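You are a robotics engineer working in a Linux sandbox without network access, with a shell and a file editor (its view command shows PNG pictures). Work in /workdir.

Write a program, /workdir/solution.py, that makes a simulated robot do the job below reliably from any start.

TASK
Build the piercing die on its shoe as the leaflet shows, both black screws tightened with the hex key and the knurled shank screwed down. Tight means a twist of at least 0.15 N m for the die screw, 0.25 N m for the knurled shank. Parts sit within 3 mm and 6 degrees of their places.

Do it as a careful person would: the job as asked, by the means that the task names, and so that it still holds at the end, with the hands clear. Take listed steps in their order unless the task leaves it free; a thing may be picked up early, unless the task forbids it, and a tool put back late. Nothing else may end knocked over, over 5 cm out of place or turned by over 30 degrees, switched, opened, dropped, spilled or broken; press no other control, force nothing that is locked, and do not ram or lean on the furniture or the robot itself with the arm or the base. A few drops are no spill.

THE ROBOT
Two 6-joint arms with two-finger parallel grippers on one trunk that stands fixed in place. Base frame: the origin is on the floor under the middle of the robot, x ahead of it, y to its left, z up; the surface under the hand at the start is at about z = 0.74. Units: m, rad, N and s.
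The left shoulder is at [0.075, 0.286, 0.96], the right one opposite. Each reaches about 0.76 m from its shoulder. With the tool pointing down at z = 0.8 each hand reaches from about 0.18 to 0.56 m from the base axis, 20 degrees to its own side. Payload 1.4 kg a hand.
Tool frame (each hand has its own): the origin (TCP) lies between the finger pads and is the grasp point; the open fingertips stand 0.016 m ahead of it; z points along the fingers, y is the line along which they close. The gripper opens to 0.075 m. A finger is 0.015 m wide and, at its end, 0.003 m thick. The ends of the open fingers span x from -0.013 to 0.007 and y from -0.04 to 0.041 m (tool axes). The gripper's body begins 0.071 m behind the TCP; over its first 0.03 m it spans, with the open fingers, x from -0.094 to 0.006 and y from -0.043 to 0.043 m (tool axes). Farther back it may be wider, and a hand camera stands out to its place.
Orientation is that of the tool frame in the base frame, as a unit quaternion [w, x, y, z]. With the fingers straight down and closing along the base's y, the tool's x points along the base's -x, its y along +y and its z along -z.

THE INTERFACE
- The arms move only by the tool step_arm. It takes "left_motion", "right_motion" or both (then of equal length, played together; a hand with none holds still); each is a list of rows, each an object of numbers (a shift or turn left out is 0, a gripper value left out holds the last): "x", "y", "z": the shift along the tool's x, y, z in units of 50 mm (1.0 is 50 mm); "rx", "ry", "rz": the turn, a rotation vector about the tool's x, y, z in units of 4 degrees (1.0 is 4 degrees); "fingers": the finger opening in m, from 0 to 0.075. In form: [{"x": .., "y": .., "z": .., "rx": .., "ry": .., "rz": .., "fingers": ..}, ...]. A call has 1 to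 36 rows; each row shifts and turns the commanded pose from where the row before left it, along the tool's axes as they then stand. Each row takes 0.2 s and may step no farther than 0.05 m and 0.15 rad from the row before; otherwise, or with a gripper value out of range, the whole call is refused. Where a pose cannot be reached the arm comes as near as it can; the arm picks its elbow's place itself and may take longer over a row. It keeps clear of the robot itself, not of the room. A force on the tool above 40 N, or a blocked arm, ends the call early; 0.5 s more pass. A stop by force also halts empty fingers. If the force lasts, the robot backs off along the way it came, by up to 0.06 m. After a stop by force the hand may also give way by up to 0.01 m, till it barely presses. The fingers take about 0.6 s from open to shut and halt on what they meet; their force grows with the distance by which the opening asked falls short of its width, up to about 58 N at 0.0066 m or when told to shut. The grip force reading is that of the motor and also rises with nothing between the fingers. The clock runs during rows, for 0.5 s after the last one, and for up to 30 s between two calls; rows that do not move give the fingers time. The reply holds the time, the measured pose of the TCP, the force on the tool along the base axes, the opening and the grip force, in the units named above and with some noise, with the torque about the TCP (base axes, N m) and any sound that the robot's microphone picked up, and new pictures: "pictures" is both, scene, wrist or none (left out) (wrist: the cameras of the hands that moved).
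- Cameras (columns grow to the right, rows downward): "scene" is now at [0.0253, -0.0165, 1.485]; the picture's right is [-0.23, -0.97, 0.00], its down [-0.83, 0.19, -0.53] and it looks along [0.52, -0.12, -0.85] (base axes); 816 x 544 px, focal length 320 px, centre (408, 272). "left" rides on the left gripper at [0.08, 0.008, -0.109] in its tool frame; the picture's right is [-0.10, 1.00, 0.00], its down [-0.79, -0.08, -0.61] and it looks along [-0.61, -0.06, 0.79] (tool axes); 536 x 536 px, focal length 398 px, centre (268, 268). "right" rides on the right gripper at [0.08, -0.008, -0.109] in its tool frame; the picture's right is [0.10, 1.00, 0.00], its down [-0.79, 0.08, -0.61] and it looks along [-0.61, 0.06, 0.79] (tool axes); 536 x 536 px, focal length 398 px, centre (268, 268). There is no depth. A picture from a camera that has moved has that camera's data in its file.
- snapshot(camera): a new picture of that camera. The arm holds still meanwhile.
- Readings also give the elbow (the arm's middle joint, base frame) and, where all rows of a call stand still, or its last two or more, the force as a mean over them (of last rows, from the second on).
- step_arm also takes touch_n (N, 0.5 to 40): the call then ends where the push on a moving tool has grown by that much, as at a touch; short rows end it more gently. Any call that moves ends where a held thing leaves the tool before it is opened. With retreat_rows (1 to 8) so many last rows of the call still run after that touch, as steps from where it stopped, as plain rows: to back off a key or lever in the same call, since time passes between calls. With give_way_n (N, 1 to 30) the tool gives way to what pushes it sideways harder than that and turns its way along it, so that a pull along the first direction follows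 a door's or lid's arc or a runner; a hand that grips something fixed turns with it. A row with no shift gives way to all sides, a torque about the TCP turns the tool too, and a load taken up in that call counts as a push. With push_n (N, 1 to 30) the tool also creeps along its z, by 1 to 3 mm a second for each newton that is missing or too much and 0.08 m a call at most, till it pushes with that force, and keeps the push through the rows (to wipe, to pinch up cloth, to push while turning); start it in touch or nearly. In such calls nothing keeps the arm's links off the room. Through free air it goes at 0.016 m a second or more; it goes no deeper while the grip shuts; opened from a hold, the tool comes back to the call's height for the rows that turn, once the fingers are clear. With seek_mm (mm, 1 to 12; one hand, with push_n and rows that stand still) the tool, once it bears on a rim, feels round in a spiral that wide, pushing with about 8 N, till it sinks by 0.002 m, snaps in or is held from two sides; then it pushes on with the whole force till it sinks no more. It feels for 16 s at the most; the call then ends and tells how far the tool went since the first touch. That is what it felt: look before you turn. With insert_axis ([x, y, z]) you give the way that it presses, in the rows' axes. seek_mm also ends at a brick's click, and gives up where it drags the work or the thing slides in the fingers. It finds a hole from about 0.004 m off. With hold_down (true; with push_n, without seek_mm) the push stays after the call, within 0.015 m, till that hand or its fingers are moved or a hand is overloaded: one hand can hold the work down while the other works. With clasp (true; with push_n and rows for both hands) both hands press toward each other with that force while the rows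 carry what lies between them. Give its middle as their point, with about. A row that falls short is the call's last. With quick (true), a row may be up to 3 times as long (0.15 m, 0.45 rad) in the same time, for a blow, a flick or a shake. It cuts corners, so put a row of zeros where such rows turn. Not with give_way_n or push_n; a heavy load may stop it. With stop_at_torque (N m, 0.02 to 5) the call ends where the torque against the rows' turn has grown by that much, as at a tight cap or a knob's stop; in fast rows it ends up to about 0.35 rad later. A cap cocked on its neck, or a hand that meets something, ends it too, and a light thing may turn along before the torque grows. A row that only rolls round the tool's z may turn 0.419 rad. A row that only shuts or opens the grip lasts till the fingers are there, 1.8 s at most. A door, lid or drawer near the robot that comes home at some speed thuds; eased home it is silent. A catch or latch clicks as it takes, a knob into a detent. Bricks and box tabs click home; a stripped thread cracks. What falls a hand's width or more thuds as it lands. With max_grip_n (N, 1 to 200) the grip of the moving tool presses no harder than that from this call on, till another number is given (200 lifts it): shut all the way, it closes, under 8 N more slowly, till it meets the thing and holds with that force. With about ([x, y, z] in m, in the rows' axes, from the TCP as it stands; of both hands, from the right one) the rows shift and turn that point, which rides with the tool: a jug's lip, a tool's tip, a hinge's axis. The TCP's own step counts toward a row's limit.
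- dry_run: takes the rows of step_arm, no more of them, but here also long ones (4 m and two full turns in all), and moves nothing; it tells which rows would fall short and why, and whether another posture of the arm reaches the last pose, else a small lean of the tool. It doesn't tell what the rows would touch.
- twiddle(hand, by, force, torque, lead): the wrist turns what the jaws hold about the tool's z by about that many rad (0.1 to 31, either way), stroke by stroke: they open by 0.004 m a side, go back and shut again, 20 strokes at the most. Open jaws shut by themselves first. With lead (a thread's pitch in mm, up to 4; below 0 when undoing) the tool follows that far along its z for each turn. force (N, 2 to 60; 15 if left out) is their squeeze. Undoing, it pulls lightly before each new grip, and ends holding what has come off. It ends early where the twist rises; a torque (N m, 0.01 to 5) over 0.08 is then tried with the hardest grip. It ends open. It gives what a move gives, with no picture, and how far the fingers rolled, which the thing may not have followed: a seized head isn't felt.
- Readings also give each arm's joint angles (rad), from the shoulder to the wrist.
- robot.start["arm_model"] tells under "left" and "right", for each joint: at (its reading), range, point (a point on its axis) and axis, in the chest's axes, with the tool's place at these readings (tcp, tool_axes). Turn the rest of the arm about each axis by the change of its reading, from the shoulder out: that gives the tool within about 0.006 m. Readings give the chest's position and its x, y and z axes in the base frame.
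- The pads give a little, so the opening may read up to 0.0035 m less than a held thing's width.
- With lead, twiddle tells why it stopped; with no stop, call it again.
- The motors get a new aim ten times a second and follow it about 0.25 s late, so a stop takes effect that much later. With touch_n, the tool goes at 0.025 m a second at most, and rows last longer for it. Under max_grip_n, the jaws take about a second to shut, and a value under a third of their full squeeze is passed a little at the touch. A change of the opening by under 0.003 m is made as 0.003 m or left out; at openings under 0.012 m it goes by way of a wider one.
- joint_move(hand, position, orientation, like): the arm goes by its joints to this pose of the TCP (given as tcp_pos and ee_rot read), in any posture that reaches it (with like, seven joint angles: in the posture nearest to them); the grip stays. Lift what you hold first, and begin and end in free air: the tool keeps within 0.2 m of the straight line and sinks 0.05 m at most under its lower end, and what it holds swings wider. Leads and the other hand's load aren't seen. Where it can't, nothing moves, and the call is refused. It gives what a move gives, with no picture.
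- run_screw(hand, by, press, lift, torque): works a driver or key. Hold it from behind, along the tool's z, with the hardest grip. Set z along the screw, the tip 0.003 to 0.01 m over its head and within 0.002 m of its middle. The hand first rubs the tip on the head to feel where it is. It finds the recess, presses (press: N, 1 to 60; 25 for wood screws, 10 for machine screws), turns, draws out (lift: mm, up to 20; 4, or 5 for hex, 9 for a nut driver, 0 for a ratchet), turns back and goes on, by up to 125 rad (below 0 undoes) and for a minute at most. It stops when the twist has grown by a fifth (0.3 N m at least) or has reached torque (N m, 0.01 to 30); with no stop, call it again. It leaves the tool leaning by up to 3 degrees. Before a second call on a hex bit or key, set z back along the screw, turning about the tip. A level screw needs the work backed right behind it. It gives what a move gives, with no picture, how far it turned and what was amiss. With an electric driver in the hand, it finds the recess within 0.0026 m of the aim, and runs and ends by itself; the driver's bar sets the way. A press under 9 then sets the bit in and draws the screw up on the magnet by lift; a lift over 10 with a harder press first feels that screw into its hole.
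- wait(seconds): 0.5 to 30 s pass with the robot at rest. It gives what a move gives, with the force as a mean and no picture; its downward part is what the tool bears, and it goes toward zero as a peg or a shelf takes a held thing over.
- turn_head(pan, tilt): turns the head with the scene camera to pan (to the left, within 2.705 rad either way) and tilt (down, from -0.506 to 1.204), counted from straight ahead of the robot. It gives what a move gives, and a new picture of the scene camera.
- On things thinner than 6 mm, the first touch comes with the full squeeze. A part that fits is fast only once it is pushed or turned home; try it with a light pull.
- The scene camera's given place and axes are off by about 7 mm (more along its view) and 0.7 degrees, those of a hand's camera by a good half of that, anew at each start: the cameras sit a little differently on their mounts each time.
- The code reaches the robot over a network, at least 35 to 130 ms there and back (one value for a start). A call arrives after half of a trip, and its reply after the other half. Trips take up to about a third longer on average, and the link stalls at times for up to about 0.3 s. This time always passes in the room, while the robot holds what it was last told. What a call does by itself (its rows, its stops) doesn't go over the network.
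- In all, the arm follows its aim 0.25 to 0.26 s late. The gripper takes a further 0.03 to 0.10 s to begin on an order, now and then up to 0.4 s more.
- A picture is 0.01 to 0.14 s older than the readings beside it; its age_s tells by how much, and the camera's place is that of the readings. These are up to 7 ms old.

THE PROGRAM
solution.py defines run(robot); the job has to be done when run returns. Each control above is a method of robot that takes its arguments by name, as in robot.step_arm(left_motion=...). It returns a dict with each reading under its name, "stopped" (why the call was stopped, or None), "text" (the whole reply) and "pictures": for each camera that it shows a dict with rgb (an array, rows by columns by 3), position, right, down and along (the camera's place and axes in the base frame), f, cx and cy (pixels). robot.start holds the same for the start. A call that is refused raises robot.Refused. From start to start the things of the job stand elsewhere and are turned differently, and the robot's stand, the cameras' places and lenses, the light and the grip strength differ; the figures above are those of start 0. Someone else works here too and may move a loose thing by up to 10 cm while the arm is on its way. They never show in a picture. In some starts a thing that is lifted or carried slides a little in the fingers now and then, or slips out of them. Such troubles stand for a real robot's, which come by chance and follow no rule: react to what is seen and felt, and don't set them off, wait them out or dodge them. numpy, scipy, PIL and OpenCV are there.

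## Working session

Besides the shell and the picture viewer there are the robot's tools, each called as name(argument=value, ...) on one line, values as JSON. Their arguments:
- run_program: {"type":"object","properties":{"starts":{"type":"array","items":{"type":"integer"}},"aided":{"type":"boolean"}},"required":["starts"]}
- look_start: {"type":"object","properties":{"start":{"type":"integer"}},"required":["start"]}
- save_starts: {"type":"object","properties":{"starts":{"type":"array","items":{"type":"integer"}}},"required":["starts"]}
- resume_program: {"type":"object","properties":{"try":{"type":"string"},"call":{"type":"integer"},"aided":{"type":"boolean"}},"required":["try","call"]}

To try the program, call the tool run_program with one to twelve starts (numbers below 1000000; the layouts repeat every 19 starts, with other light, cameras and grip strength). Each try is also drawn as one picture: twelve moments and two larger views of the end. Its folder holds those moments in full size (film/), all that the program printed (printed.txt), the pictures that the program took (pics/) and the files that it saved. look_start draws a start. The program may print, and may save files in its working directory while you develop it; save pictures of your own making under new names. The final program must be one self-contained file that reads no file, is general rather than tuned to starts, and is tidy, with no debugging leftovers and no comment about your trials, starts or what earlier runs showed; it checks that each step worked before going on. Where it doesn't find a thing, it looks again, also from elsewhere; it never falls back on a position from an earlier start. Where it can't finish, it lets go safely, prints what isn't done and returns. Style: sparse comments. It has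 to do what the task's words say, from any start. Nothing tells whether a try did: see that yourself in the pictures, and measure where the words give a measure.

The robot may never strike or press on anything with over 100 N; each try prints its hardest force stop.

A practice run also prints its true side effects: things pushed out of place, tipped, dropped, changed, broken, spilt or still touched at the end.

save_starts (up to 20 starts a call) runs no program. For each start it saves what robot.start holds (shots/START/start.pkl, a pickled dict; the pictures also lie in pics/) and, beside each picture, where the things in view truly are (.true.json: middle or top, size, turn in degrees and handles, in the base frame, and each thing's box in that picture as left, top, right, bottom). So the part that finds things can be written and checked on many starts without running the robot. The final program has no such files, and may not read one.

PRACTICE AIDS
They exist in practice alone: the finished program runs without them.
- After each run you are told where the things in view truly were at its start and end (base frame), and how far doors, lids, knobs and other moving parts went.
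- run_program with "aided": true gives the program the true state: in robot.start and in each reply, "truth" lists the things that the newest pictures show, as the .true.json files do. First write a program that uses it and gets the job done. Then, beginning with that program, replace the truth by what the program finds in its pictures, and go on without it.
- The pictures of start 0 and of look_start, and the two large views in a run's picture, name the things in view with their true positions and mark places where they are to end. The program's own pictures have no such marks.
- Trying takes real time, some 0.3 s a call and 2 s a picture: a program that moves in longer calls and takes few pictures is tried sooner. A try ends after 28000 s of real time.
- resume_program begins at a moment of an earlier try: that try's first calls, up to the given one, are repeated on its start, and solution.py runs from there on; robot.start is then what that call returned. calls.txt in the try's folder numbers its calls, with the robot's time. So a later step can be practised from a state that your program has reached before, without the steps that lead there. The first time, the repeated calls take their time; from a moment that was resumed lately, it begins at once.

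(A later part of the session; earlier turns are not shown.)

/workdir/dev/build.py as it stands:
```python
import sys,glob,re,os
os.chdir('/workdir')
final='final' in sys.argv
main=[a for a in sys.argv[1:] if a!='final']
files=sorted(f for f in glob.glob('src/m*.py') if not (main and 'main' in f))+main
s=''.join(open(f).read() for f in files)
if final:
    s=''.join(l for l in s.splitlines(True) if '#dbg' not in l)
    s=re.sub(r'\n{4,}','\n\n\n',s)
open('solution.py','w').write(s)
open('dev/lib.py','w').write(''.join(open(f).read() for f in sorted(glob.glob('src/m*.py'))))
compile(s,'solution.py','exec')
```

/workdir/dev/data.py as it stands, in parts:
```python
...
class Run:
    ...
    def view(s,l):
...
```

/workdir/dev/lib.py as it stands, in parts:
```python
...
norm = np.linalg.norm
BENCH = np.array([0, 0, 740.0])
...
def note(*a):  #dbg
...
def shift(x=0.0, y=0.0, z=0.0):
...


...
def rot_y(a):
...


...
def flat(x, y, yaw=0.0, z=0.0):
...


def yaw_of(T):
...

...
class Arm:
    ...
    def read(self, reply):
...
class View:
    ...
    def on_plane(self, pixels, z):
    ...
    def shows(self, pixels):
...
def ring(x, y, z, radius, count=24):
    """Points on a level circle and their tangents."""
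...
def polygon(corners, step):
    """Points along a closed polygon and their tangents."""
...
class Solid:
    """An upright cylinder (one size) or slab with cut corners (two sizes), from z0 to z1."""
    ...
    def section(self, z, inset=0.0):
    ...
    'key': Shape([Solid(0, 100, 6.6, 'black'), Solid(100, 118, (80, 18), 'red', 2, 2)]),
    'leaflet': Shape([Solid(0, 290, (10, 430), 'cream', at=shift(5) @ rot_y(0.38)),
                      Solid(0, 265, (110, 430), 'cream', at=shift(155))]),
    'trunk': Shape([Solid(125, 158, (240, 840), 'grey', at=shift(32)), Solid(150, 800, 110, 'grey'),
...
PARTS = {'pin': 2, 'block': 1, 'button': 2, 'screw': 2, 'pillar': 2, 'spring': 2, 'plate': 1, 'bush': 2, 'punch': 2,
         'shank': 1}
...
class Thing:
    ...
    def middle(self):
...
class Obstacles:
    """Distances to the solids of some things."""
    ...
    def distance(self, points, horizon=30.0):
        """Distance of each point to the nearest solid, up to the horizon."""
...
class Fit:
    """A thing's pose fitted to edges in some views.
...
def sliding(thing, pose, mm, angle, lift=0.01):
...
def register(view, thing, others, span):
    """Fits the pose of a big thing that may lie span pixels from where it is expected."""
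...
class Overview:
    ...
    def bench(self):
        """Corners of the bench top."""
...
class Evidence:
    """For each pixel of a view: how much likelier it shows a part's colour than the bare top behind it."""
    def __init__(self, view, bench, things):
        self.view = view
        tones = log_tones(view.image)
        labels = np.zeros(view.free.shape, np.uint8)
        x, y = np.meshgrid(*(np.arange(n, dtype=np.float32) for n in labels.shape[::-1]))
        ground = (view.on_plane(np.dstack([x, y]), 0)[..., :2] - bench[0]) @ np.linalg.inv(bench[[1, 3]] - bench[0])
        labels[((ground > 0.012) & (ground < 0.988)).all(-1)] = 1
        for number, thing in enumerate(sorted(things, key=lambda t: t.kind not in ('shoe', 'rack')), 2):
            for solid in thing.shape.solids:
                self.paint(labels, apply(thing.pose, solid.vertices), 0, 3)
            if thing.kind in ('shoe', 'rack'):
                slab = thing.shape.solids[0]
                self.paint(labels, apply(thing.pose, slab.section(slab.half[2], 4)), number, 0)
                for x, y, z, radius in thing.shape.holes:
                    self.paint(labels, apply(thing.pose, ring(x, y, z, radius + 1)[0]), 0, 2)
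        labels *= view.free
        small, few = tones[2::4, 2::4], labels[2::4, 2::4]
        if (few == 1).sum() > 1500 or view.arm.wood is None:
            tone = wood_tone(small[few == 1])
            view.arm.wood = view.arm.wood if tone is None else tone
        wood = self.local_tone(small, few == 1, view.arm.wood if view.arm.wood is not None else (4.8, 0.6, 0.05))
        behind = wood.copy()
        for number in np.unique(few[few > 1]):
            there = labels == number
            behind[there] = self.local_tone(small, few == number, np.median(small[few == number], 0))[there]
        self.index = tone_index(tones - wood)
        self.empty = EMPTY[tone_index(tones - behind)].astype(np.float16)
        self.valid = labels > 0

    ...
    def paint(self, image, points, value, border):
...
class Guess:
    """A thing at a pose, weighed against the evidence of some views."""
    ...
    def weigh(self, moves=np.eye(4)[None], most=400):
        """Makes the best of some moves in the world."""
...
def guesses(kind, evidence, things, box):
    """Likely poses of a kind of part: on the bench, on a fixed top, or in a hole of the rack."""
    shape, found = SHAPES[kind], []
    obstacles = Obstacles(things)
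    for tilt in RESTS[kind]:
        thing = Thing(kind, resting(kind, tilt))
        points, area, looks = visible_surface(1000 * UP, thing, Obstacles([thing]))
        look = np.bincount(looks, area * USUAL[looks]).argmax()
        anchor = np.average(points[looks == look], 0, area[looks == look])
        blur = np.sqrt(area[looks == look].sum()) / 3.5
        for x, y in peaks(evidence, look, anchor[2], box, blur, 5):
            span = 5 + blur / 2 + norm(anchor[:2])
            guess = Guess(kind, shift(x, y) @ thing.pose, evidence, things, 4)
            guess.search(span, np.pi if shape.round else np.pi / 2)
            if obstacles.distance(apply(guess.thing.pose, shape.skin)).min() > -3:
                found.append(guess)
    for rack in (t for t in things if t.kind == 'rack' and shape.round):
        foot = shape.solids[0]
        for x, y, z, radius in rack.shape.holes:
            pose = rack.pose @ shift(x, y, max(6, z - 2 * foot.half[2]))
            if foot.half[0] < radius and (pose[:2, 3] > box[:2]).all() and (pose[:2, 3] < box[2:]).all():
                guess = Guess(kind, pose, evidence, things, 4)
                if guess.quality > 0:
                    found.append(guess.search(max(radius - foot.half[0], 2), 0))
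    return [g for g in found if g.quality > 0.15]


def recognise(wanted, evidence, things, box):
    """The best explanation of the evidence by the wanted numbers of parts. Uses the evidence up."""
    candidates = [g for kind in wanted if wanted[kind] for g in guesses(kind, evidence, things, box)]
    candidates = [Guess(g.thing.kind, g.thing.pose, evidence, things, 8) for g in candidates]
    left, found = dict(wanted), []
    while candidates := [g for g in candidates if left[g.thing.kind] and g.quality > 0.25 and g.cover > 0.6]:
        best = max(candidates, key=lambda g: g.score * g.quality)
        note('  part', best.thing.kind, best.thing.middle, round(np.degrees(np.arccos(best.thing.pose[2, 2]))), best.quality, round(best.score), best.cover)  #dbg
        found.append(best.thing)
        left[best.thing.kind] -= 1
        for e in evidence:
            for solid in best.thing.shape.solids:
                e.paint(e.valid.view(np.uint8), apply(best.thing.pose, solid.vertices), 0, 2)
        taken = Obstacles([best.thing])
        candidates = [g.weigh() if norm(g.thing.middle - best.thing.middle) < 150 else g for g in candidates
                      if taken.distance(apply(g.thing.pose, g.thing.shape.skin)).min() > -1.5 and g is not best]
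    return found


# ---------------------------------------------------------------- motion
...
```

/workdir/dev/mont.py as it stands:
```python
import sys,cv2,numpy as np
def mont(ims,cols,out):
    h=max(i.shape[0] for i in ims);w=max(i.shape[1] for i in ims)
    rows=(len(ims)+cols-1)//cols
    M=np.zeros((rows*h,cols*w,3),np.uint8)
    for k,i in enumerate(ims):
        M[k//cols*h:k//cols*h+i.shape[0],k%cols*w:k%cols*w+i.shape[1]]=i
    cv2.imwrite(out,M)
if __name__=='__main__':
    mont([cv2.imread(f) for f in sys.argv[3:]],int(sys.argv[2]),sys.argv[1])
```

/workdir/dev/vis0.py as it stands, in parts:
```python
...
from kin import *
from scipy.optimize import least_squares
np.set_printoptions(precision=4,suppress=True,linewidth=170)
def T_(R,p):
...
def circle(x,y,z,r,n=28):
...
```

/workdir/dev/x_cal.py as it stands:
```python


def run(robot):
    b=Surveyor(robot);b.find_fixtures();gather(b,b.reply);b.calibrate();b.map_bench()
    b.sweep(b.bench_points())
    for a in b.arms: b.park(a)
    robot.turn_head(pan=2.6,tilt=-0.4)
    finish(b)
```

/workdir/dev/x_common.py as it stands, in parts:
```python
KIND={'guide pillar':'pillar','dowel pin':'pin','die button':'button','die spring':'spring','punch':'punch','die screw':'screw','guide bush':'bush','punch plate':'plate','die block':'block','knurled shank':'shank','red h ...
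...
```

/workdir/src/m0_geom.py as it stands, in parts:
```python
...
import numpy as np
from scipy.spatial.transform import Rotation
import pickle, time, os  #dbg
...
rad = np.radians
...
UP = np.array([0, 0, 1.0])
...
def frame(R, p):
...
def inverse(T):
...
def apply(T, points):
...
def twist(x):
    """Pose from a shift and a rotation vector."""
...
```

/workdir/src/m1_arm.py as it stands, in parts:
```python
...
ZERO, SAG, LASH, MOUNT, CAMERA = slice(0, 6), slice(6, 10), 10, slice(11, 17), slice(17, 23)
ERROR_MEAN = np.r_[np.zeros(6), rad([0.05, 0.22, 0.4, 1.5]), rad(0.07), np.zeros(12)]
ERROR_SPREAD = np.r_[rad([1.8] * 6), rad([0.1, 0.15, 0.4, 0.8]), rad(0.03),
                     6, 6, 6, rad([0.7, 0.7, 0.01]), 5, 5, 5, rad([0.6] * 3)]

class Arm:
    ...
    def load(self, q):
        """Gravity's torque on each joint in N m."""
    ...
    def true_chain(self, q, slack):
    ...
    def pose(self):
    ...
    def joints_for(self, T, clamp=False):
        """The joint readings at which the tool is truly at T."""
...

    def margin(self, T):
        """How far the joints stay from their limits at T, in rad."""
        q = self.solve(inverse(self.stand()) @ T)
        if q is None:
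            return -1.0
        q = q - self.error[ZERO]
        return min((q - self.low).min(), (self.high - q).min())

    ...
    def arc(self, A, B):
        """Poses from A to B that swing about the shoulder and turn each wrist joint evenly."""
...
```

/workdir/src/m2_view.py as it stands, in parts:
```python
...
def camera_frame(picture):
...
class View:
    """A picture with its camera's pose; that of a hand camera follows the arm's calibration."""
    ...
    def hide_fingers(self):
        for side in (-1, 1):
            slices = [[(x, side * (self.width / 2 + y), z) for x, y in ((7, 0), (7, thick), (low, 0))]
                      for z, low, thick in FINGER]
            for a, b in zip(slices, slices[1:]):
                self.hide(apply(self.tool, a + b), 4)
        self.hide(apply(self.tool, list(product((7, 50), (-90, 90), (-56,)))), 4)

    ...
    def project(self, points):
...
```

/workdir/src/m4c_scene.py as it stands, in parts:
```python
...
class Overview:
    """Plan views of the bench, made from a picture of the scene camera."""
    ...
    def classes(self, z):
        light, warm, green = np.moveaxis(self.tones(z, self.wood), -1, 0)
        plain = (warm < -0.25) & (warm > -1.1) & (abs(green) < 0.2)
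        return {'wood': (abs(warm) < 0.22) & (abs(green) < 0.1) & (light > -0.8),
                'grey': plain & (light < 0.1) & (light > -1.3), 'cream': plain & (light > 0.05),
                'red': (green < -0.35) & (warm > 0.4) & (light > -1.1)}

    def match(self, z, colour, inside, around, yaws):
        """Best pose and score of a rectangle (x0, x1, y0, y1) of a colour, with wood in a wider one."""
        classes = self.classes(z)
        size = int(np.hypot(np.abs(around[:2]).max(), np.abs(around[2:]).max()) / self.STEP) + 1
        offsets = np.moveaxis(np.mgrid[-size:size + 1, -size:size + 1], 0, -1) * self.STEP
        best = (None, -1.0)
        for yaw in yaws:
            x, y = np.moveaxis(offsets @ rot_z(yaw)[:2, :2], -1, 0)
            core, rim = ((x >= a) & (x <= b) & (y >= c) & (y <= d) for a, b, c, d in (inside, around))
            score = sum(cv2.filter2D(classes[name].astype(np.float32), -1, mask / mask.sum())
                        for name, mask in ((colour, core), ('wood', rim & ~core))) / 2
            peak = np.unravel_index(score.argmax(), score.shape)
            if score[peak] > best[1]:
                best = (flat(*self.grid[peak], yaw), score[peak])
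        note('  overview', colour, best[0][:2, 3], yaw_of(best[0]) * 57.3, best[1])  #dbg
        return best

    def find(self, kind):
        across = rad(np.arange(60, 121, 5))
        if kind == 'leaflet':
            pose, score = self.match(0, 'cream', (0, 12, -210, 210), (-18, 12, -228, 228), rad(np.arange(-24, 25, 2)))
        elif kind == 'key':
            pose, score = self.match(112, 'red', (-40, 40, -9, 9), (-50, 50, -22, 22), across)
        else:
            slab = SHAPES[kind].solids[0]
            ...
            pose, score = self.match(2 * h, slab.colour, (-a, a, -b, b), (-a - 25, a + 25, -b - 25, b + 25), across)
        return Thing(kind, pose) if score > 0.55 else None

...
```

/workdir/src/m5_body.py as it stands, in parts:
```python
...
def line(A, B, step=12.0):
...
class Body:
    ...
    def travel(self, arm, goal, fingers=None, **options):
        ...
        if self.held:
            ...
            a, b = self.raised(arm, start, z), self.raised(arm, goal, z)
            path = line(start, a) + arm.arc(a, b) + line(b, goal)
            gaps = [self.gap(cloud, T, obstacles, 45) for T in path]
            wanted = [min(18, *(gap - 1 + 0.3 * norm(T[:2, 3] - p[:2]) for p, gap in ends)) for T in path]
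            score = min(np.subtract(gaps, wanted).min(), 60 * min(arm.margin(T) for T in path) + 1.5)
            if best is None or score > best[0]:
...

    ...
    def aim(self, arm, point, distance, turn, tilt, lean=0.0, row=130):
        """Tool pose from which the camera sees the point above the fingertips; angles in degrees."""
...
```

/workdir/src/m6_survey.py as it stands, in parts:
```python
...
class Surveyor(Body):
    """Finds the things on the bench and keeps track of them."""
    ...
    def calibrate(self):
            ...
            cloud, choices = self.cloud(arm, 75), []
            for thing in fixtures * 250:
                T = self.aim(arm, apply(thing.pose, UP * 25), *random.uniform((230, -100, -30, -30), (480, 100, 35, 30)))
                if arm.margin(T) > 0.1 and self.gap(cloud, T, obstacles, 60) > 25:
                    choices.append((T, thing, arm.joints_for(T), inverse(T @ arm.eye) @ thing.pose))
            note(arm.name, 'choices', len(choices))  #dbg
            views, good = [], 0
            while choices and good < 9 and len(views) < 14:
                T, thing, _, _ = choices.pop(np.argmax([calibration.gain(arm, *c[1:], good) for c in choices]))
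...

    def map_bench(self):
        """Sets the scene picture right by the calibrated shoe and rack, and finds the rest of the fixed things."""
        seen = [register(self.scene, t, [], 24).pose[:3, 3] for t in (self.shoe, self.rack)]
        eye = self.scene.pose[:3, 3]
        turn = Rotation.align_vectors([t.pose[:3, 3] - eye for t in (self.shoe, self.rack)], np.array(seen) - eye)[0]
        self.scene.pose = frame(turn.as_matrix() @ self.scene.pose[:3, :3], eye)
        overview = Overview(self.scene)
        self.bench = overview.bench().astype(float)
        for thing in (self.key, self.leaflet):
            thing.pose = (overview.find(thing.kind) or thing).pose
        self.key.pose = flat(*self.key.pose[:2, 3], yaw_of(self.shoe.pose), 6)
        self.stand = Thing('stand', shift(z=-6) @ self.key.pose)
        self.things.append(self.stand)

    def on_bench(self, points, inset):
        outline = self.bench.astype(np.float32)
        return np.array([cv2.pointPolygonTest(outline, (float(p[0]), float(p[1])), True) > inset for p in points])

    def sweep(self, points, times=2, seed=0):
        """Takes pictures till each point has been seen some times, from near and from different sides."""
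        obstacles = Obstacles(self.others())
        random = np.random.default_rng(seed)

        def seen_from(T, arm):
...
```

```bash
cd /workdir; grep -h "sweep\|resid\|tight\|stop\|^left\|^right" runs/012*/notes.txt | cut -c1-170
```

```text
left choices 30
right choices 86
left [-1.24 -0.19 -1.09 -3.73 -0.11  1.81  0.07  0.23  0.39  1.63  0.09] [-3.07  3.34  2.64] [-0.04 -0.47] [-2.75 -3.83  6.32] [-0.23  0.16 -0.1 ]
right [-1.86  0.52 -1.19  1.55  2.61 -2.14  0.03  0.22  0.46  1.41  0.05] [ 3.48 -3.6  -1.96] [-0.   -0.97] [ 3.19 -2.04  1.93] [ 0.07 -0.11 -0.07]
resid [0.36 0.54 0.3  0.15 0.11 0.09 1.85] [array([ 455.48, -317.91,   88.74]), array([442.88, -37.78,  88.64])]
sweep 473 21 63 24
left choices 73
right choices 24
  tight path -58.5 right [347.54 216.32 203.63] [467.33  29.39 212.57] 27.35
left [-0.13  0.44 -1.31 -2.56 -0.34  1.25  0.04  0.17  0.4   1.71  0.04] [0.17 0.73 2.13] [ 0.34 -0.67] [-1.55  2.38 -3.97] [-0.31  0.2   0.22]
right [-0.18  0.04 -1.27 -2.05 -0.31 -1.18  0.02  0.15  0.27  1.97  0.02] [ 0.58 -0.46  1.13] [-0.35 -0.15] [-1.6  -1.22  2.92] [-0.36  0.13 -0.49]
resid [0.48 0.24 0.25 0.11 0.12 0.08 1.  ] [array([519.48,  38.8 ,  90.07]), array([500.9 , 318.75,  89.88])]
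sweep 490 25 24 3
left choices 31
right choices 1
left [ 1.35 -0.1  -0.39  1.55  0.28  2.44  0.13  0.29  0.61  0.96  0.05] [3.39 1.49 3.34] [-0.07 -0.7 ] [1.23 1.9  1.97] [-0.    0.17  0.4 ]
right [ 1.2  -0.34 -0.73 -1.71  0.52 -0.4   0.04  0.19  0.33  1.49  0.07] [-2.51 -0.78 -2.89] [0.07 0.05] [ 0.84 -2.49 -0.68] [-0.24  0.05  0.06]
resid [0.54 0.3  0.14 0.11 0.1  0.08 2.13] [array([859.  , -44.  ,  90.01]), array([326.14, 476.98,  91.48])]
sweep 621 29 52 40
left choices 68
right choices 60
left [ 0.28  0.51 -0.32  3.26 -1.63  2.09  0.04  0.26  0.37  1.51  0.05] [0.94 5.18 2.67] [ 0.36 -0.56] [-0.29  4.2   3.11] [-0.2   0.2  -0.28]
right [ 0.1   0.35 -0.65  3.22  1.66  0.56  0.03  0.22  0.33  1.35  0.06] [ 1.   -4.53  0.17] [-0.68 -0.68] [ 1.94  1.03 -9.95] [ 0.23 -0.16 -0.21]
resid [0.32 0.27 0.5  0.25 0.16 0.09 2.14] [array([342.2 , -10.98,  90.43]), array([321.34, 269.66,  90.33])]
sweep 659 29 74 44
left choices 60
right choices 50
left [-0.22  0.19 -0.63  0.02 -2.24  1.15  0.05  0.18  0.19  1.9   0.05] [0.17 2.64 2.67] [ 0.26 -0.66] [1.68 0.68 8.4 ] [-0.15 -0.23 -0.08]
right [-0.74  0.59 -0.1   1.4   0.83  0.45  0.05  0.18  0.1   1.76  0.03] [ 1.42 -3.02  2.26] [ 0.18 -0.93] [ 1.12 -2.86 -0.07] [ 0.15  0.14 -0.09]
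resid [0.43 0.21 0.41 0.1  0.14 0.06 1.36] [array([503.  , -66.22,  89.67]), array([486.47, 213.92,  89.57])]
sweep 485 22 44 19
left choices 55
  tight path -58.5 left [403.17 -81.95 260.38] [443.05 -53.38 213.95] 33.34
right choices 60
left [-0.38 -0.45 -0.72 -1.08  0.55  1.62  0.07  0.27  0.33  1.65  0.04] [-0.85  1.58  4.48] [ 0.16 -0.27] [-3.17 -0.08  5.09] [ 0.07  0.22 -0.2 ]
right [-0.76  0.56 -1.01 -0.01  2.81  1.36  0.03  0.18  0.6   1.81  0.05] [ 0.9  -2.21 -0.38] [ 0.01 -0.94] [ 1.04 -2.45 -4.36] [ 0.14  0.09 -0.1 ]
resid [0.56 0.22 0.48 0.11 0.14 0.08 1.97] [array([ 509.07, -108.88,   90.38]), array([489.47, 170.57,  90.22])]
sweep 446 22 49 6
```

```bash
cd /workdir; cat > dev/t2.py <<'E'
from data import *
import lib,sys
exec(open('x_common.py').read().split('def finish')[0])
def detect(n,verbose=False):
    r=Run(n);t0=time.time();Q=[]
    lib.note=lambda*a:Q.append(a)
    V=[r.view(l) for l in r.pics];bench=r.d['bench']
    E=[Evidence(v,bench,r.things) for v in V];t1=time.time()
    F=recognise(PARTS,E,r.things,np.r_[bench.min(0),bench.max(0)])
    TT=[(KIND[t['name']],np.array(t['centre'])*1e3-BENCH,t['tilt']) for t in r.truth]
    A=[(f.middle,min((t[1] for t in TT if t[0]==f.kind),key=lambda p:norm(p-f.middle),default=f.middle+999)) for f in F]
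    A=np.array([a for a in A if norm(a[0]-a[1])<40]);M,_=cv2.estimateAffinePartial2D(A[:,0,:2].copy(),A[:,1,:2].copy(),method=cv2.LMEDS)
    o=[]
    for f,q in zip(F,Q):
        p=M@np.r_[f.middle[:2],1];c=min((t for t in TT if t[0]==f.kind),key=lambda t:norm(t[1][:2]-p),default=None)
        e=norm(c[1][:2]-p) if c else 999
        o.append(f"{f.kind}{q[3]}:q{q[4]:.2f}"+(f",e{e:.0f}" if e<30 else f",??({p[0]:.0f},{p[1]:.0f})")+(f",TILT{c[2]}" if e<30 and abs(c[2]-q[3])>6 else ''))
    miss={k:c-sum(f.kind==k for f in F) for k,c in PARTS.items()}
    print(n,f'{t1-t0:.0f}+{time.time()-t1:.0f}s','MISSING',{k:c for k,c in miss.items() if c},' '.join(o),flush=True)
    pickle.dump([(f.kind,f.pose) for f in F],open(f'../runs/{n}/found.pkl','wb'))
    return r,V,F
if __name__=='__main__':
    from multiprocessing import Pool
    def job(n): detect(n)
    with Pool(2) as p: p.map(job,sys.argv[1:])
E
cd dev; export OMP_NUM_THREADS=1 OPENBLAS_NUM_THREADS=1; python t2.py 012_start{2,11,13,25,29}
```

```text
012_start2 3+7s MISSING {'pin': 1} plate0:q1.74,e7 block0:q1.93,e1 shank108:q2.32,??(248,440) spring0:q1.74,e1 bush0:q2.05,e1 spring0:q1.56,e1 bush0:q1.62,e2 screw81:q2.29,??(783,480) screw180:q2.27,??(781,-404) pillar90:q1.26,??(732,233) button85:q1.55,e1 button0:q1.37,e1 punch0:q1.27,??(612,214) pillar0:q0.71,e1 pin0:q1.11,??(256,-442) punch0:q0.27,??(629,233)
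012_start11 3+8s MISSING {'pin': 1} plate0:q2.23,??(720,-399) shank108:q2.48,??(971,-477) block0:q1.92,??(797,-540) pillar90:q2.63,??(702,-232) pillar90:q2.25,??(417,-544) spring0:q1.77,e0 bush0:q2.06,e0 bush0:q2.05,e1 spring0:q1.79,e1 punch87:q2.03,??(554,-510) punch87:q2.11,??(585,-510) button0:q1.86,e1 pin90:q2.36,??(436,-554) button0:q1.75,e1 screw81:q1.84,??(567,-529) screw81:q1.85,??(576,-489)
012_start25 2+6s MISSING {'pin': 2, 'screw': 1} plate0:q2.14,e1 block0:q2.04,e1 shank0:q2.04,??(435,141) spring0:q1.84,e0 spring0:q1.65,e1 bush0:q1.84,e1 bush0:q1.81,e0 punch0:q2.17,e1 pillar0:q1.85,e0 button0:q1.37,e1 button0:q1.38,e0 pillar0:q1.25,e1 screw81:q0.86,??(952,487) punch0:q0.33,??(861,-291)
012_start13 3+7s MISSING {'pin': 2, 'screw': 1, 'punch': 2} plate0:q1.96,e0 block0:q1.88,e3 shank108:q2.19,??(453,187) spring0:q1.80,e1 bush0:q1.95,e0 bush0:q1.90,e2 spring0:q1.54,e1 button0:q1.84,e2 pillar90:q1.17,??(952,-393) screw180:q2.15,??(958,592) button0:q1.62,e1 pillar90:q0.80,??(958,286)
012_start29 2+7s MISSING {} plate0:q1.57,e3 block0:q2.10,??(1015,-549) pillar90:q2.63,??(729,9) shank108:q2.41,??(1018,-466) spring0:q2.25,??(536,-755) spring0:q2.26,??(614,-786) pillar90:q2.12,??(739,-224) bush0:q1.89,e0 bush0:q1.61,e3 punch87:q2.06,??(542,-300) pin90:q2.51,??(730,105) screw81:q2.04,??(792,500) screw81:q2.00,??(826,501) button0:q1.78,e1 pin90:q2.45,??(732,-54) button0:q1.50,e1 punch0:q1.22,??(925,-289)
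```

```bash
cd /workdir/dev; python - <<'E'
from data import *
r=Run('012_start29');V=[r.view(l) for l in r.pics];bench=r.d['bench'];print(bench,[(t.kind,t.pose[:2,3],yaw_of(t.pose)*57.3) for t in r.things],[t for t in r.truth if t['name'] in('leaflet','red hex key')])
ims=[]
for v in V[19::2][:12]:
    e=Evidence(v,bench,r.things);im=v.rgb[:,:,::-1].copy();im[~e.valid]=im[~e.valid]*.6+(0,60,0)
    im[e.valid&(e.empty<-1.5)]=(255,0,255)
    ims.append(cv2.resize(im,None,fx=.75,fy=.75,interpolation=cv2.INTER_AREA))
mont(ims,4,'../v/a.png')
E
```

```text
[[ 230.62  419.57]
 [ 481.52 -872.57]
 [1191.52 -734.7 ]
 [ 940.62  557.43]] [('trunk', array([0., 0.]), np.float64(0.0)), ('shoe', array([ 509.07, -108.88]), np.float64(90.3789784964041)), ('rack', array([489.47, 170.57]), np.float64(90.21774663381348)), ('key', array([ 832., -527.]), np.float64(90.3789784964041)), ('leaflet', array([790.,  -5.]), np.float64(14.001031259498511)), ('stand', array([ 832., -527.]), np.float64(90.3789784964041))] [{'name': 'red hex key', 'centre': [0.618, -0.49, 0.805], 'size': [0.08, 0.018, 0.118], 'yaw': -90.0, 'tilt': 0, 'foot_top_z': [0.746, 0.864]}, {'name': 'leaflet', 'centre': [0.816, -0.052, 0.873], 'size': [0.42, 0.193, 0.265], 'yaw': -92.0, 'tilt': 0, 'foot_top_z': [0.74, 1.005]}]
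```

View /workdir/v/a.png

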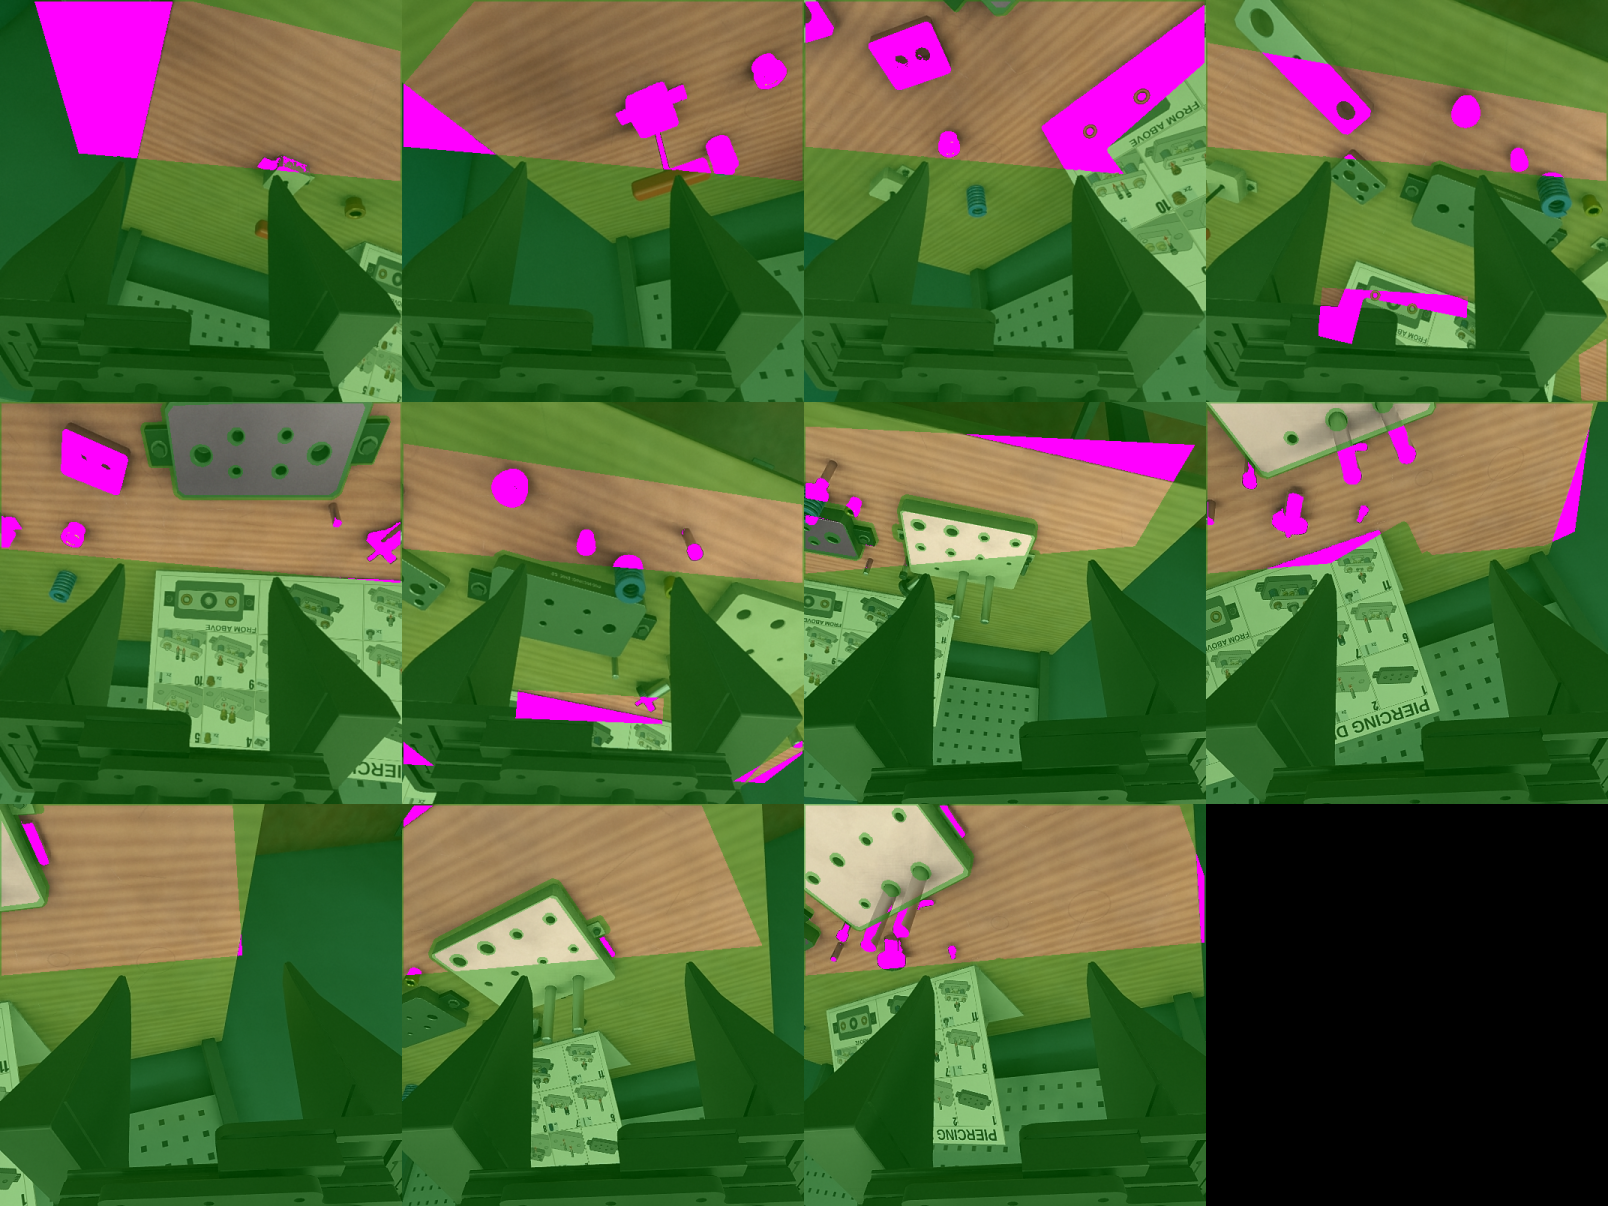

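```bash
cd /workdir; python - <<'E'
def sub(f,a,b,n=1):
    s=open(f).read();assert a in s,(f,a);open(f,'w').write(s.replace(a,b))
sub('src/m2_view.py',"list(product((7, 50), (-90, 90), (-56,)))","list(product((7,), (-150, 150), (-54, -105)))")
sub('src/m6_survey.py',"""        seen = [register(self.scene, t, [], 24).pose[:3, 3] for t in (self.shoe, self.rack)]
        eye = self.scene.pose[:3, 3]
        turn = Rotation.align_vectors([t.pose[:3, 3] - eye for t in (self.shoe, self.rack)], np.array(seen) - eye)[0]
        self.scene.pose = frame(turn.as_matrix() @ self.scene.pose[:3, :3], eye)
""","""        overview = Overview(self.scene)
        seen, true = [], []
        for thing in (self.shoe, self.rack):
            pose = overview.find(thing.kind).pose
            pose = Fit([self.scene], thing, pose, sliding(thing, pose, 4, 0.04), (), (3, 2, 2)).pose
            corners = thing.shape.solids[0].section(thing.shape.solids[0].half[2])
            seen.append(self.scene.project(apply(pose, corners)))
            true.append(apply(thing.pose, corners))
        seen, true, first = np.vstack(seen), np.vstack(true), self.scene.pose
        spread = np.r_[[15] * 3, [0.03] * 3]

        def misses(x):
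            self.scene.pose = first @ twist(x * spread)
            return np.r_[(self.scene.project(true) - seen).ravel() / 1.5, x]

        misses(least_squares(misses, np.zeros(6)).x)
""")
sub('src/m0_geom.py',"from scipy.spatial","from scipy.optimize import least_squares\nfrom scipy.spatial")
sub('src/m4c_scene.py',"(light < 0.1) & (light > -1.3)","(light < 0.35) & (light > -1.3)")
sub('src/m4c_scene.py',"""            score = sum(cv2.filter2D(classes[name].astype(np.float32), -1, mask / mask.sum())
                        for name, mask in ((colour, core), ('wood', rim & ~core))) / 2
""","""            score = np.prod([cv2.filter2D(classes[name].astype(np.float32), -1, mask / mask.sum())
                             for name, mask in ((colour, core), ('wood', rim & ~core))], 0)
""")
sub('src/m4c_scene.py',"score > 0.55","score > 0.3")
sub('src/m1_arm.py',"rad(0.07), np.zeros(12)]","rad(0.06), 0, 0, 2, 0, rad(-0.55), np.zeros(7)]")
sub('src/m1_arm.py',"6, 6, 6, rad([0.7, 0.7, 0.01])","5, 5, 5, rad([0.4, 0.4, 0.01])")
sub('src/m1_arm.py',"""    def margin(self, T):""","""    def nearest(self, T):
        \"\"\"The pose itself, or what the arm makes of it where it is out of reach.\"\"\"
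        if self.margin(T) >= 0:
            return T
        return self.true_chain(np.clip(self.joints_for(T, True), self.low, self.high), 0)[6]

    def margin(self, T):""")
sub('src/m5_body.py',"path = line(start, a) + arm.arc(a, b) + line(b, goal)","path = [arm.nearest(T) for T in line(start, a) + arm.arc(a, b) + line(b, goal)]")
sub('src/m5_body.py',"score = min(np.subtract(gaps, wanted).min(), 60 * min(arm.margin(T) for T in path) + 1.5)","score = np.subtract(gaps, wanted).min()")
sub('src/m6_survey.py',"""            for thing in fixtures * 250:
                T = self.aim(arm, apply(thing.pose, UP * 25), *random.uniform((230, -100, -30, -30), (480, 100, 35, 30)))
""","""            for thing in fixtures * 2000:
                T = self.aim(arm, apply(thing.pose, UP * 25), *random.uniform((230, -100, -30, -30), (520, 100, 45, 30)))
""")
sub('src/m6_survey.py',"""inverse(T @ arm.eye) @ thing.pose))
""","""inverse(T @ arm.eye) @ thing.pose))
                    if len(choices) > 100:
                        break
""")
sub('dev/t2.py',"""    V=[r.view""","""    if n.startswith('012'):
        b=Surveyor.__new__(Surveyor);b.scene=View(dict(r.d['start']['pictures']['scene'],rgb=r.d['scene'][0]));b.things=r.things;r.things.remove(r.thing('stand'))
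        b.scene.pose=SP
        b.shoe,b.rack,b.key,b.leaflet=[r.thing(k) for k in('shoe','rack','key','leaflet')];b.map_bench();r.d['bench']=b.bench
        if verbose: print(b.key.pose[:3,3],b.bench)
        Q.clear()
    V=[r.view""")
sub('dev/t2.py',"def detect","""import json
SP=camera_frame(json.load(open(sorted(glob.glob('../runs/012_start2/pics/*_scene.json'))[1])))
def detect""")
E
ls runs/012_start2/pics | grep scene | head; cat runs/012_start2/pics/003_scene.json; python dev/build.py dev/x_common.py dev/x_cal.py; cd dev; export OMP_NUM_THREADS=1 OPENBLAS_NUM_THREADS=1; python t2.py 012_start{2,11,13,25,29}
```

```text
000_scene.json
000_scene.png
004_scene.json
004_scene.png
127_scene.json
127_scene.png
012_start11 4+6s MISSING {'pin': 2} plate0:q2.10,e2 block0:q2.11,e2 shank108:q2.35,??(345,-362) bush0:q2.23,e1 spring0:q1.76,e0 spring0:q1.66,e3 bush0:q2.08,e0 pillar0:q2.49,e1 pillar0:q2.28,e1 screw81:q2.20,??(912,254) button0:q1.78,e1 button0:q1.69,e1 punch87:q1.71,??(757,-135) punch0:q1.79,e0 screw81:q1.66,??(912,-868)
012_start2 4+7s MISSING {'pin': 2, 'screw': 1} plate0:q2.17,e1 block0:q1.99,e1 shank108:q2.23,??(248,440) spring0:q1.82,e1 bush0:q2.20,e1 spring0:q1.70,e0 bush0:q1.72,e2 punch87:q1.73,??(634,210) screw81:q1.89,??(813,550) button85:q1.48,e1 button0:q1.48,e1 punch0:q1.88,e3 pillar0:q0.97,e1 pillar0:q0.88,e2
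012_start25 4+6s MISSING {'pin': 2, 'punch': 2} plate0:q2.25,e3 block0:q2.08,e1 shank0:q1.80,??(435,142) spring0:q1.88,e1 spring0:q1.71,e1 bush0:q1.85,e1 bush0:q1.80,e1 pillar0:q2.56,e1 pillar0:q2.54,e2 button0:q1.74,e1 button0:q1.50,e1 screw81:q1.21,??(955,-612) screw81:q0.71,??(958,497)
012_start13 4+7s MISSING {'pin': 1, 'screw': 1, 'punch': 2} plate0:q2.05,e1 block0:q1.79,e3 shank108:q2.08,??(453,186) spring0:q1.77,e1 spring0:q1.81,e1 bush0:q1.97,e1 bush0:q1.91,e2 button0:q1.86,e3 pillar0:q2.17,e1 button0:q1.75,e1 screw81:q1.98,??(965,597) pillar0:q1.40,e1 pin0:q1.48,??(724,-200)
012_start29 4+6s MISSING {'pin': 1, 'screw': 1} plate0:q1.93,e2 block0:q2.01,e1 shank108:q2.12,e1 spring0:q1.83,e0 spring0:q1.67,e1 bush0:q1.77,e1 bush0:q1.90,e1 pillar90:q1.11,??(940,-667) button0:q1.73,e1 punch87:q1.72,??(786,157) punch0:q2.10,e1 pillar0:q1.80,e1 button0:q1.60,e1 screw81:q1.26,??(958,455) pin0:q1.64,??(621,59)cat: runs/012_start2/pics/003_scene.json: No such file or directory
```

```bash
cd /workdir; cat > dev/sub.py <<'E'
import os
os.chdir('/workdir')
def sub(f,a,b):
    import glob
    f=glob.glob(f'src/{f}*.py')[0] if '/' not in f else f
    s=open(f).read();assert a in s,(f,a);open(f,'w').write(s.replace(a,b))
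def between(f,a,b,new):
    import glob
    f=glob.glob(f'src/{f}*.py')[0] if '/' not in f else f
    s=open(f).read();i=s.index(a);j=s.index(b,i) if b else len(s);open(f,'w').write(s[:i]+new+s[j:])
E
PYTHONPATH=dev python - <<'E'
from sub import *
between('m4d','def recognise',None,'''def recognise(wanted, evidence, things, box):
    """The best explanation of the evidence by the wanted numbers of parts. Uses the evidence up."""
    left, found = dict(wanted), []
    for group in (('plate', 'block', 'shank', 'spring', 'bush', 'button'), ('pillar', 'punch', 'screw', 'pin')):
        known = things + found
        candidates = [Guess(kind, g.thing.pose, evidence, known, 8) for kind in group if left.get(kind)
                      for g in guesses(kind, evidence, known, box)]
        while candidates := [g for g in candidates if left[g.thing.kind] and g.quality > 0.3 and g.cover > 0.6]:
            best = max(candidates, key=lambda g: g.score * g.quality)
            note('  part', best.thing.kind, best.thing.middle, round(np.degrees(np.arccos(best.thing.pose[2, 2]))), best.quality, round(best.score), best.cover)  #dbg
            found.append(best.thing)
            left[best.thing.kind] -= 1
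            for e, solid in product(evidence, best.thing.shape.solids):
                e.paint(e.valid.view(np.uint8), apply(best.thing.pose, solid.vertices), 0, 2)
            taken = Obstacles([best.thing])
            candidates = [g.weigh() if norm(g.thing.middle - best.thing.middle) < 150 else g for g in candidates
                          if taken.distance(apply(g.thing.pose, g.thing.shape.skin)).min() > -1.5 and g is not best]
    return found
''')
sub('m4d',"        labels[((ground > 0.012) & (ground < 0.988)).all(-1)] = 1\n","        labels[((ground > 0.012) & (ground < 0.988)).all(-1) & (reach < 790)] = 1\n")
sub('m4d',"""        ground = (view.on_plane(np.dstack([x, y]), 0)[..., :2] - bench[0]) @ np.linalg.inv(bench[[1, 3]] - bench[0])
""","""        ground = view.on_plane(np.dstack([x, y]), 0)[..., :2]
        reach = np.hypot(ground[..., 0] - 60, abs(ground[..., 1]) - 300)
        ground = (ground - bench[0]) @ np.linalg.inv(bench[[1, 3]] - bench[0])
""")
sub('m3',"""[Solid(0, 290, (10, 430), 'cream', at=shift(5) @ rot_y(0.38)),
                      Solid(0, 265, (110, 430), 'cream', at=shift(155))]""","""[Solid(-4, 290, (14, 444), 'cream', at=shift(1) @ rot_y(0.36)),
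                      Solid(0, 265, (110, 444), 'cream', at=shift(150)), Solid(0, 2, (200, 444), 'cream', at=shift(94))]""")
sub('m4d',"box, blur, 5):","box, blur, 6):")
E
python dev/build.py dev/x_common.py dev/x_cal.py; cd dev; export OMP_NUM_THREADS=1 OPENBLAS_NUM_THREADS=1; python t2.py 012_start{2,11,13,25,29}
```

```text
012_start11 5+6s MISSING {} plate0:q2.10,e1 block0:q2.11,e1 shank108:q2.35,??(345,-361) bush0:q2.23,e1 spring0:q1.76,e0 spring0:q1.66,e5 bush0:q2.08,e1 button0:q1.78,e1 button0:q1.69,e1 pin0:q8.40,??(545,-669) punch87:q2.26,??(464,-144) pillar0:q2.52,e1 pillar0:q2.27,e1 punch0:q1.79,e0 pin0:q2.48,e1 screw81:q1.43,e0 screw81:q1.31,e1
012_start2 5+7s MISSING {} plate0:q2.17,e1 block0:q1.99,e0 shank108:q2.23,??(248,441) spring0:q1.82,e2 bush0:q2.20,e1 spring0:q1.70,e1 bush0:q1.72,e2 button85:q1.48,e1 button0:q1.48,e1 punch0:q1.91,e2 pin0:q2.87,e1 punch87:q1.55,??(805,561) pin0:q2.79,e1 screw81:q1.44,e2 screw81:q1.48,??(154,-361) pillar0:q1.14,e1 pillar0:q1.06,e1
012_start25 4+6s MISSING {} plate0:q2.25,e4 block0:q2.08,e0 shank0:q1.80,??(435,142) spring0:q1.88,e0 spring0:q1.71,e0 bush0:q1.85,e0 bush0:q1.80,e1 button0:q1.74,e1 button0:q1.50,e1 pillar0:q2.84,e1 pillar0:q2.65,e1 pin90:q2.03,??(598,-423) punch0:q1.95,e1 punch0:q1.90,e0 pin0:q2.85,e1 screw81:q1.26,e2 screw81:q0.67,e1
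012_start13 4+6s MISSING {'punch': 1} plate0:q2.01,e2 block0:q1.81,e4 shank108:q2.08,??(453,186) spring0:q1.77,e1 spring0:q1.81,e1 bush0:q1.98,e0 bush0:q1.91,e2 button0:q1.86,e3 button0:q1.75,e1 pin90:q2.47,??(469,197) pillar0:q1.86,e1 pin90:q2.16,??(601,-314) punch0:q1.60,e1 pillar0:q1.37,e1 screw81:q1.03,e1 screw81:q0.92,e2
012_start29 4+5s MISSING {'screw': 1} plate0:q1.93,e2 block0:q2.01,e1 shank108:q2.11,e1 spring0:q1.87,e1 spring0:q1.63,e1 bush0:q1.77,e1 bush0:q1.90,e1 button0:q1.73,e0 button0:q1.60,e0 punch0:q2.10,e1 pillar0:q1.67,e1 punch0:q1.92,e1 pin0:q2.61,e1 screw81:q1.38,e0 pillar0:q1.06,e0 pin90:q0.32,??(588,-484)
```

```bash
cd /workdir/dev; cat > t3.py <<'E'
from data import *
def wire(v,t,half,size=400):
    c=np.clip(v.project(t.middle).astype(int),half,536-half);s=size/half/2
    im=np.clip((v.rgb[:,:,::-1]/255.)**.7*255,0,255).astype(np.uint8)
    im=cv2.resize(im[c[1]-half:c[1]+half,c[0]-half:c[0]+half],(size,size),interpolation=cv2.INTER_CUBIC)
    for so in t.shape.solids:
        h=cv2.convexHull(v.project(apply(t.pose,so.vertices)).astype(np.float32))[:,0]
        for p in polygon(h,7/s)[0]: cv2.circle(im,tuple(np.round(((p-c+half+.5)*s-.5)*8).astype(int).tolist()),7,(0,255,0),-1,cv2.LINE_AA,3)
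    for hole in t.shape.holes:
        for p in v.project(apply(t.pose,ring(*hole,10)[0])): cv2.circle(im,tuple(np.round(((p-c+half+.5)*s-.5)*8).astype(int).tolist()),7,(0,255,255),-1,cv2.LINE_AA,3)
    return im
def best(V,t,n):
    return sorted([v for v in V if v.shows(v.project(apply(t.pose,t.shape.skin))).all()],key=lambda v:norm(v.pose[:3,3]-t.middle))[:n]
if __name__=='__main__':
  ims=[]
  r=Run('011_start4');V=[r.view(l) for l in r.pics if l[2]=='key'];k=r.thing('key')
  p=np.mean([v.on_plane(px,35) for v,px in zip(V,np.array([[248,73],[249,131],[226,146]])*.65+[138,0])],0);print([v.on_plane(px,z) for z in(25,35) for v,px in zip(V,np.array([[248,73],[249,131],[226,146]])*.65+[138,0])])
  for kind,z in(('stand',0),('key',6)):
    k=Thing(kind,flat(*p[:2],1.58,z))
    f=Fit(V,k,k.pose,sliding(k,k.pose,5,.05,5),(),(10,6,4,2,2));k.pose=f.pose;print(kind,f.pose[:3,3],f.share)
    ims+=[wire(v,k,100) for v in V[1:]]
  for n in('012_start2','012_start11','012_start29'):
    r=Run(n);V=[r.view(l) for l in r.pics];F=[Thing(*t) for t in pickle.load(open(f'../runs/{n}/found.pkl','rb'))]
    for t in F:
        if t.kind=='shank':
            vs=best(V,t,4);f=Fit(vs,t,t.pose,sliding(t,t.pose,2,.1));t.pose=f.pose;print(f.share);ims+=[wire(v,t,55) for v in vs[:2]]
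  for k in('shoe','rack'):
    t=Thing(k,r.thing(k).pose);ims+=[wire(v,t,200) for v in best(V,t,1)]
  mont(ims,4,'../v/a.png')
E
python t3.py
```

```text
[array([ 574.44, -486.05,   25.  ]), array([ 573.35, -486.59,   25.  ]), array([ 573.99, -488.35,   25.  ]), array([ 569.36, -477.02,   35.  ]), array([ 566.85, -485.92,   35.  ]), array([ 567.8, -492.9,   35. ])]
stand [ 570.31 -487.01   -6.08] 0.27411167512690354
key [ 575.2  -487.68    4.79] 0.5694760820045558
0.43288590604026844
0.4502923976608187
0.36769759450171824
```

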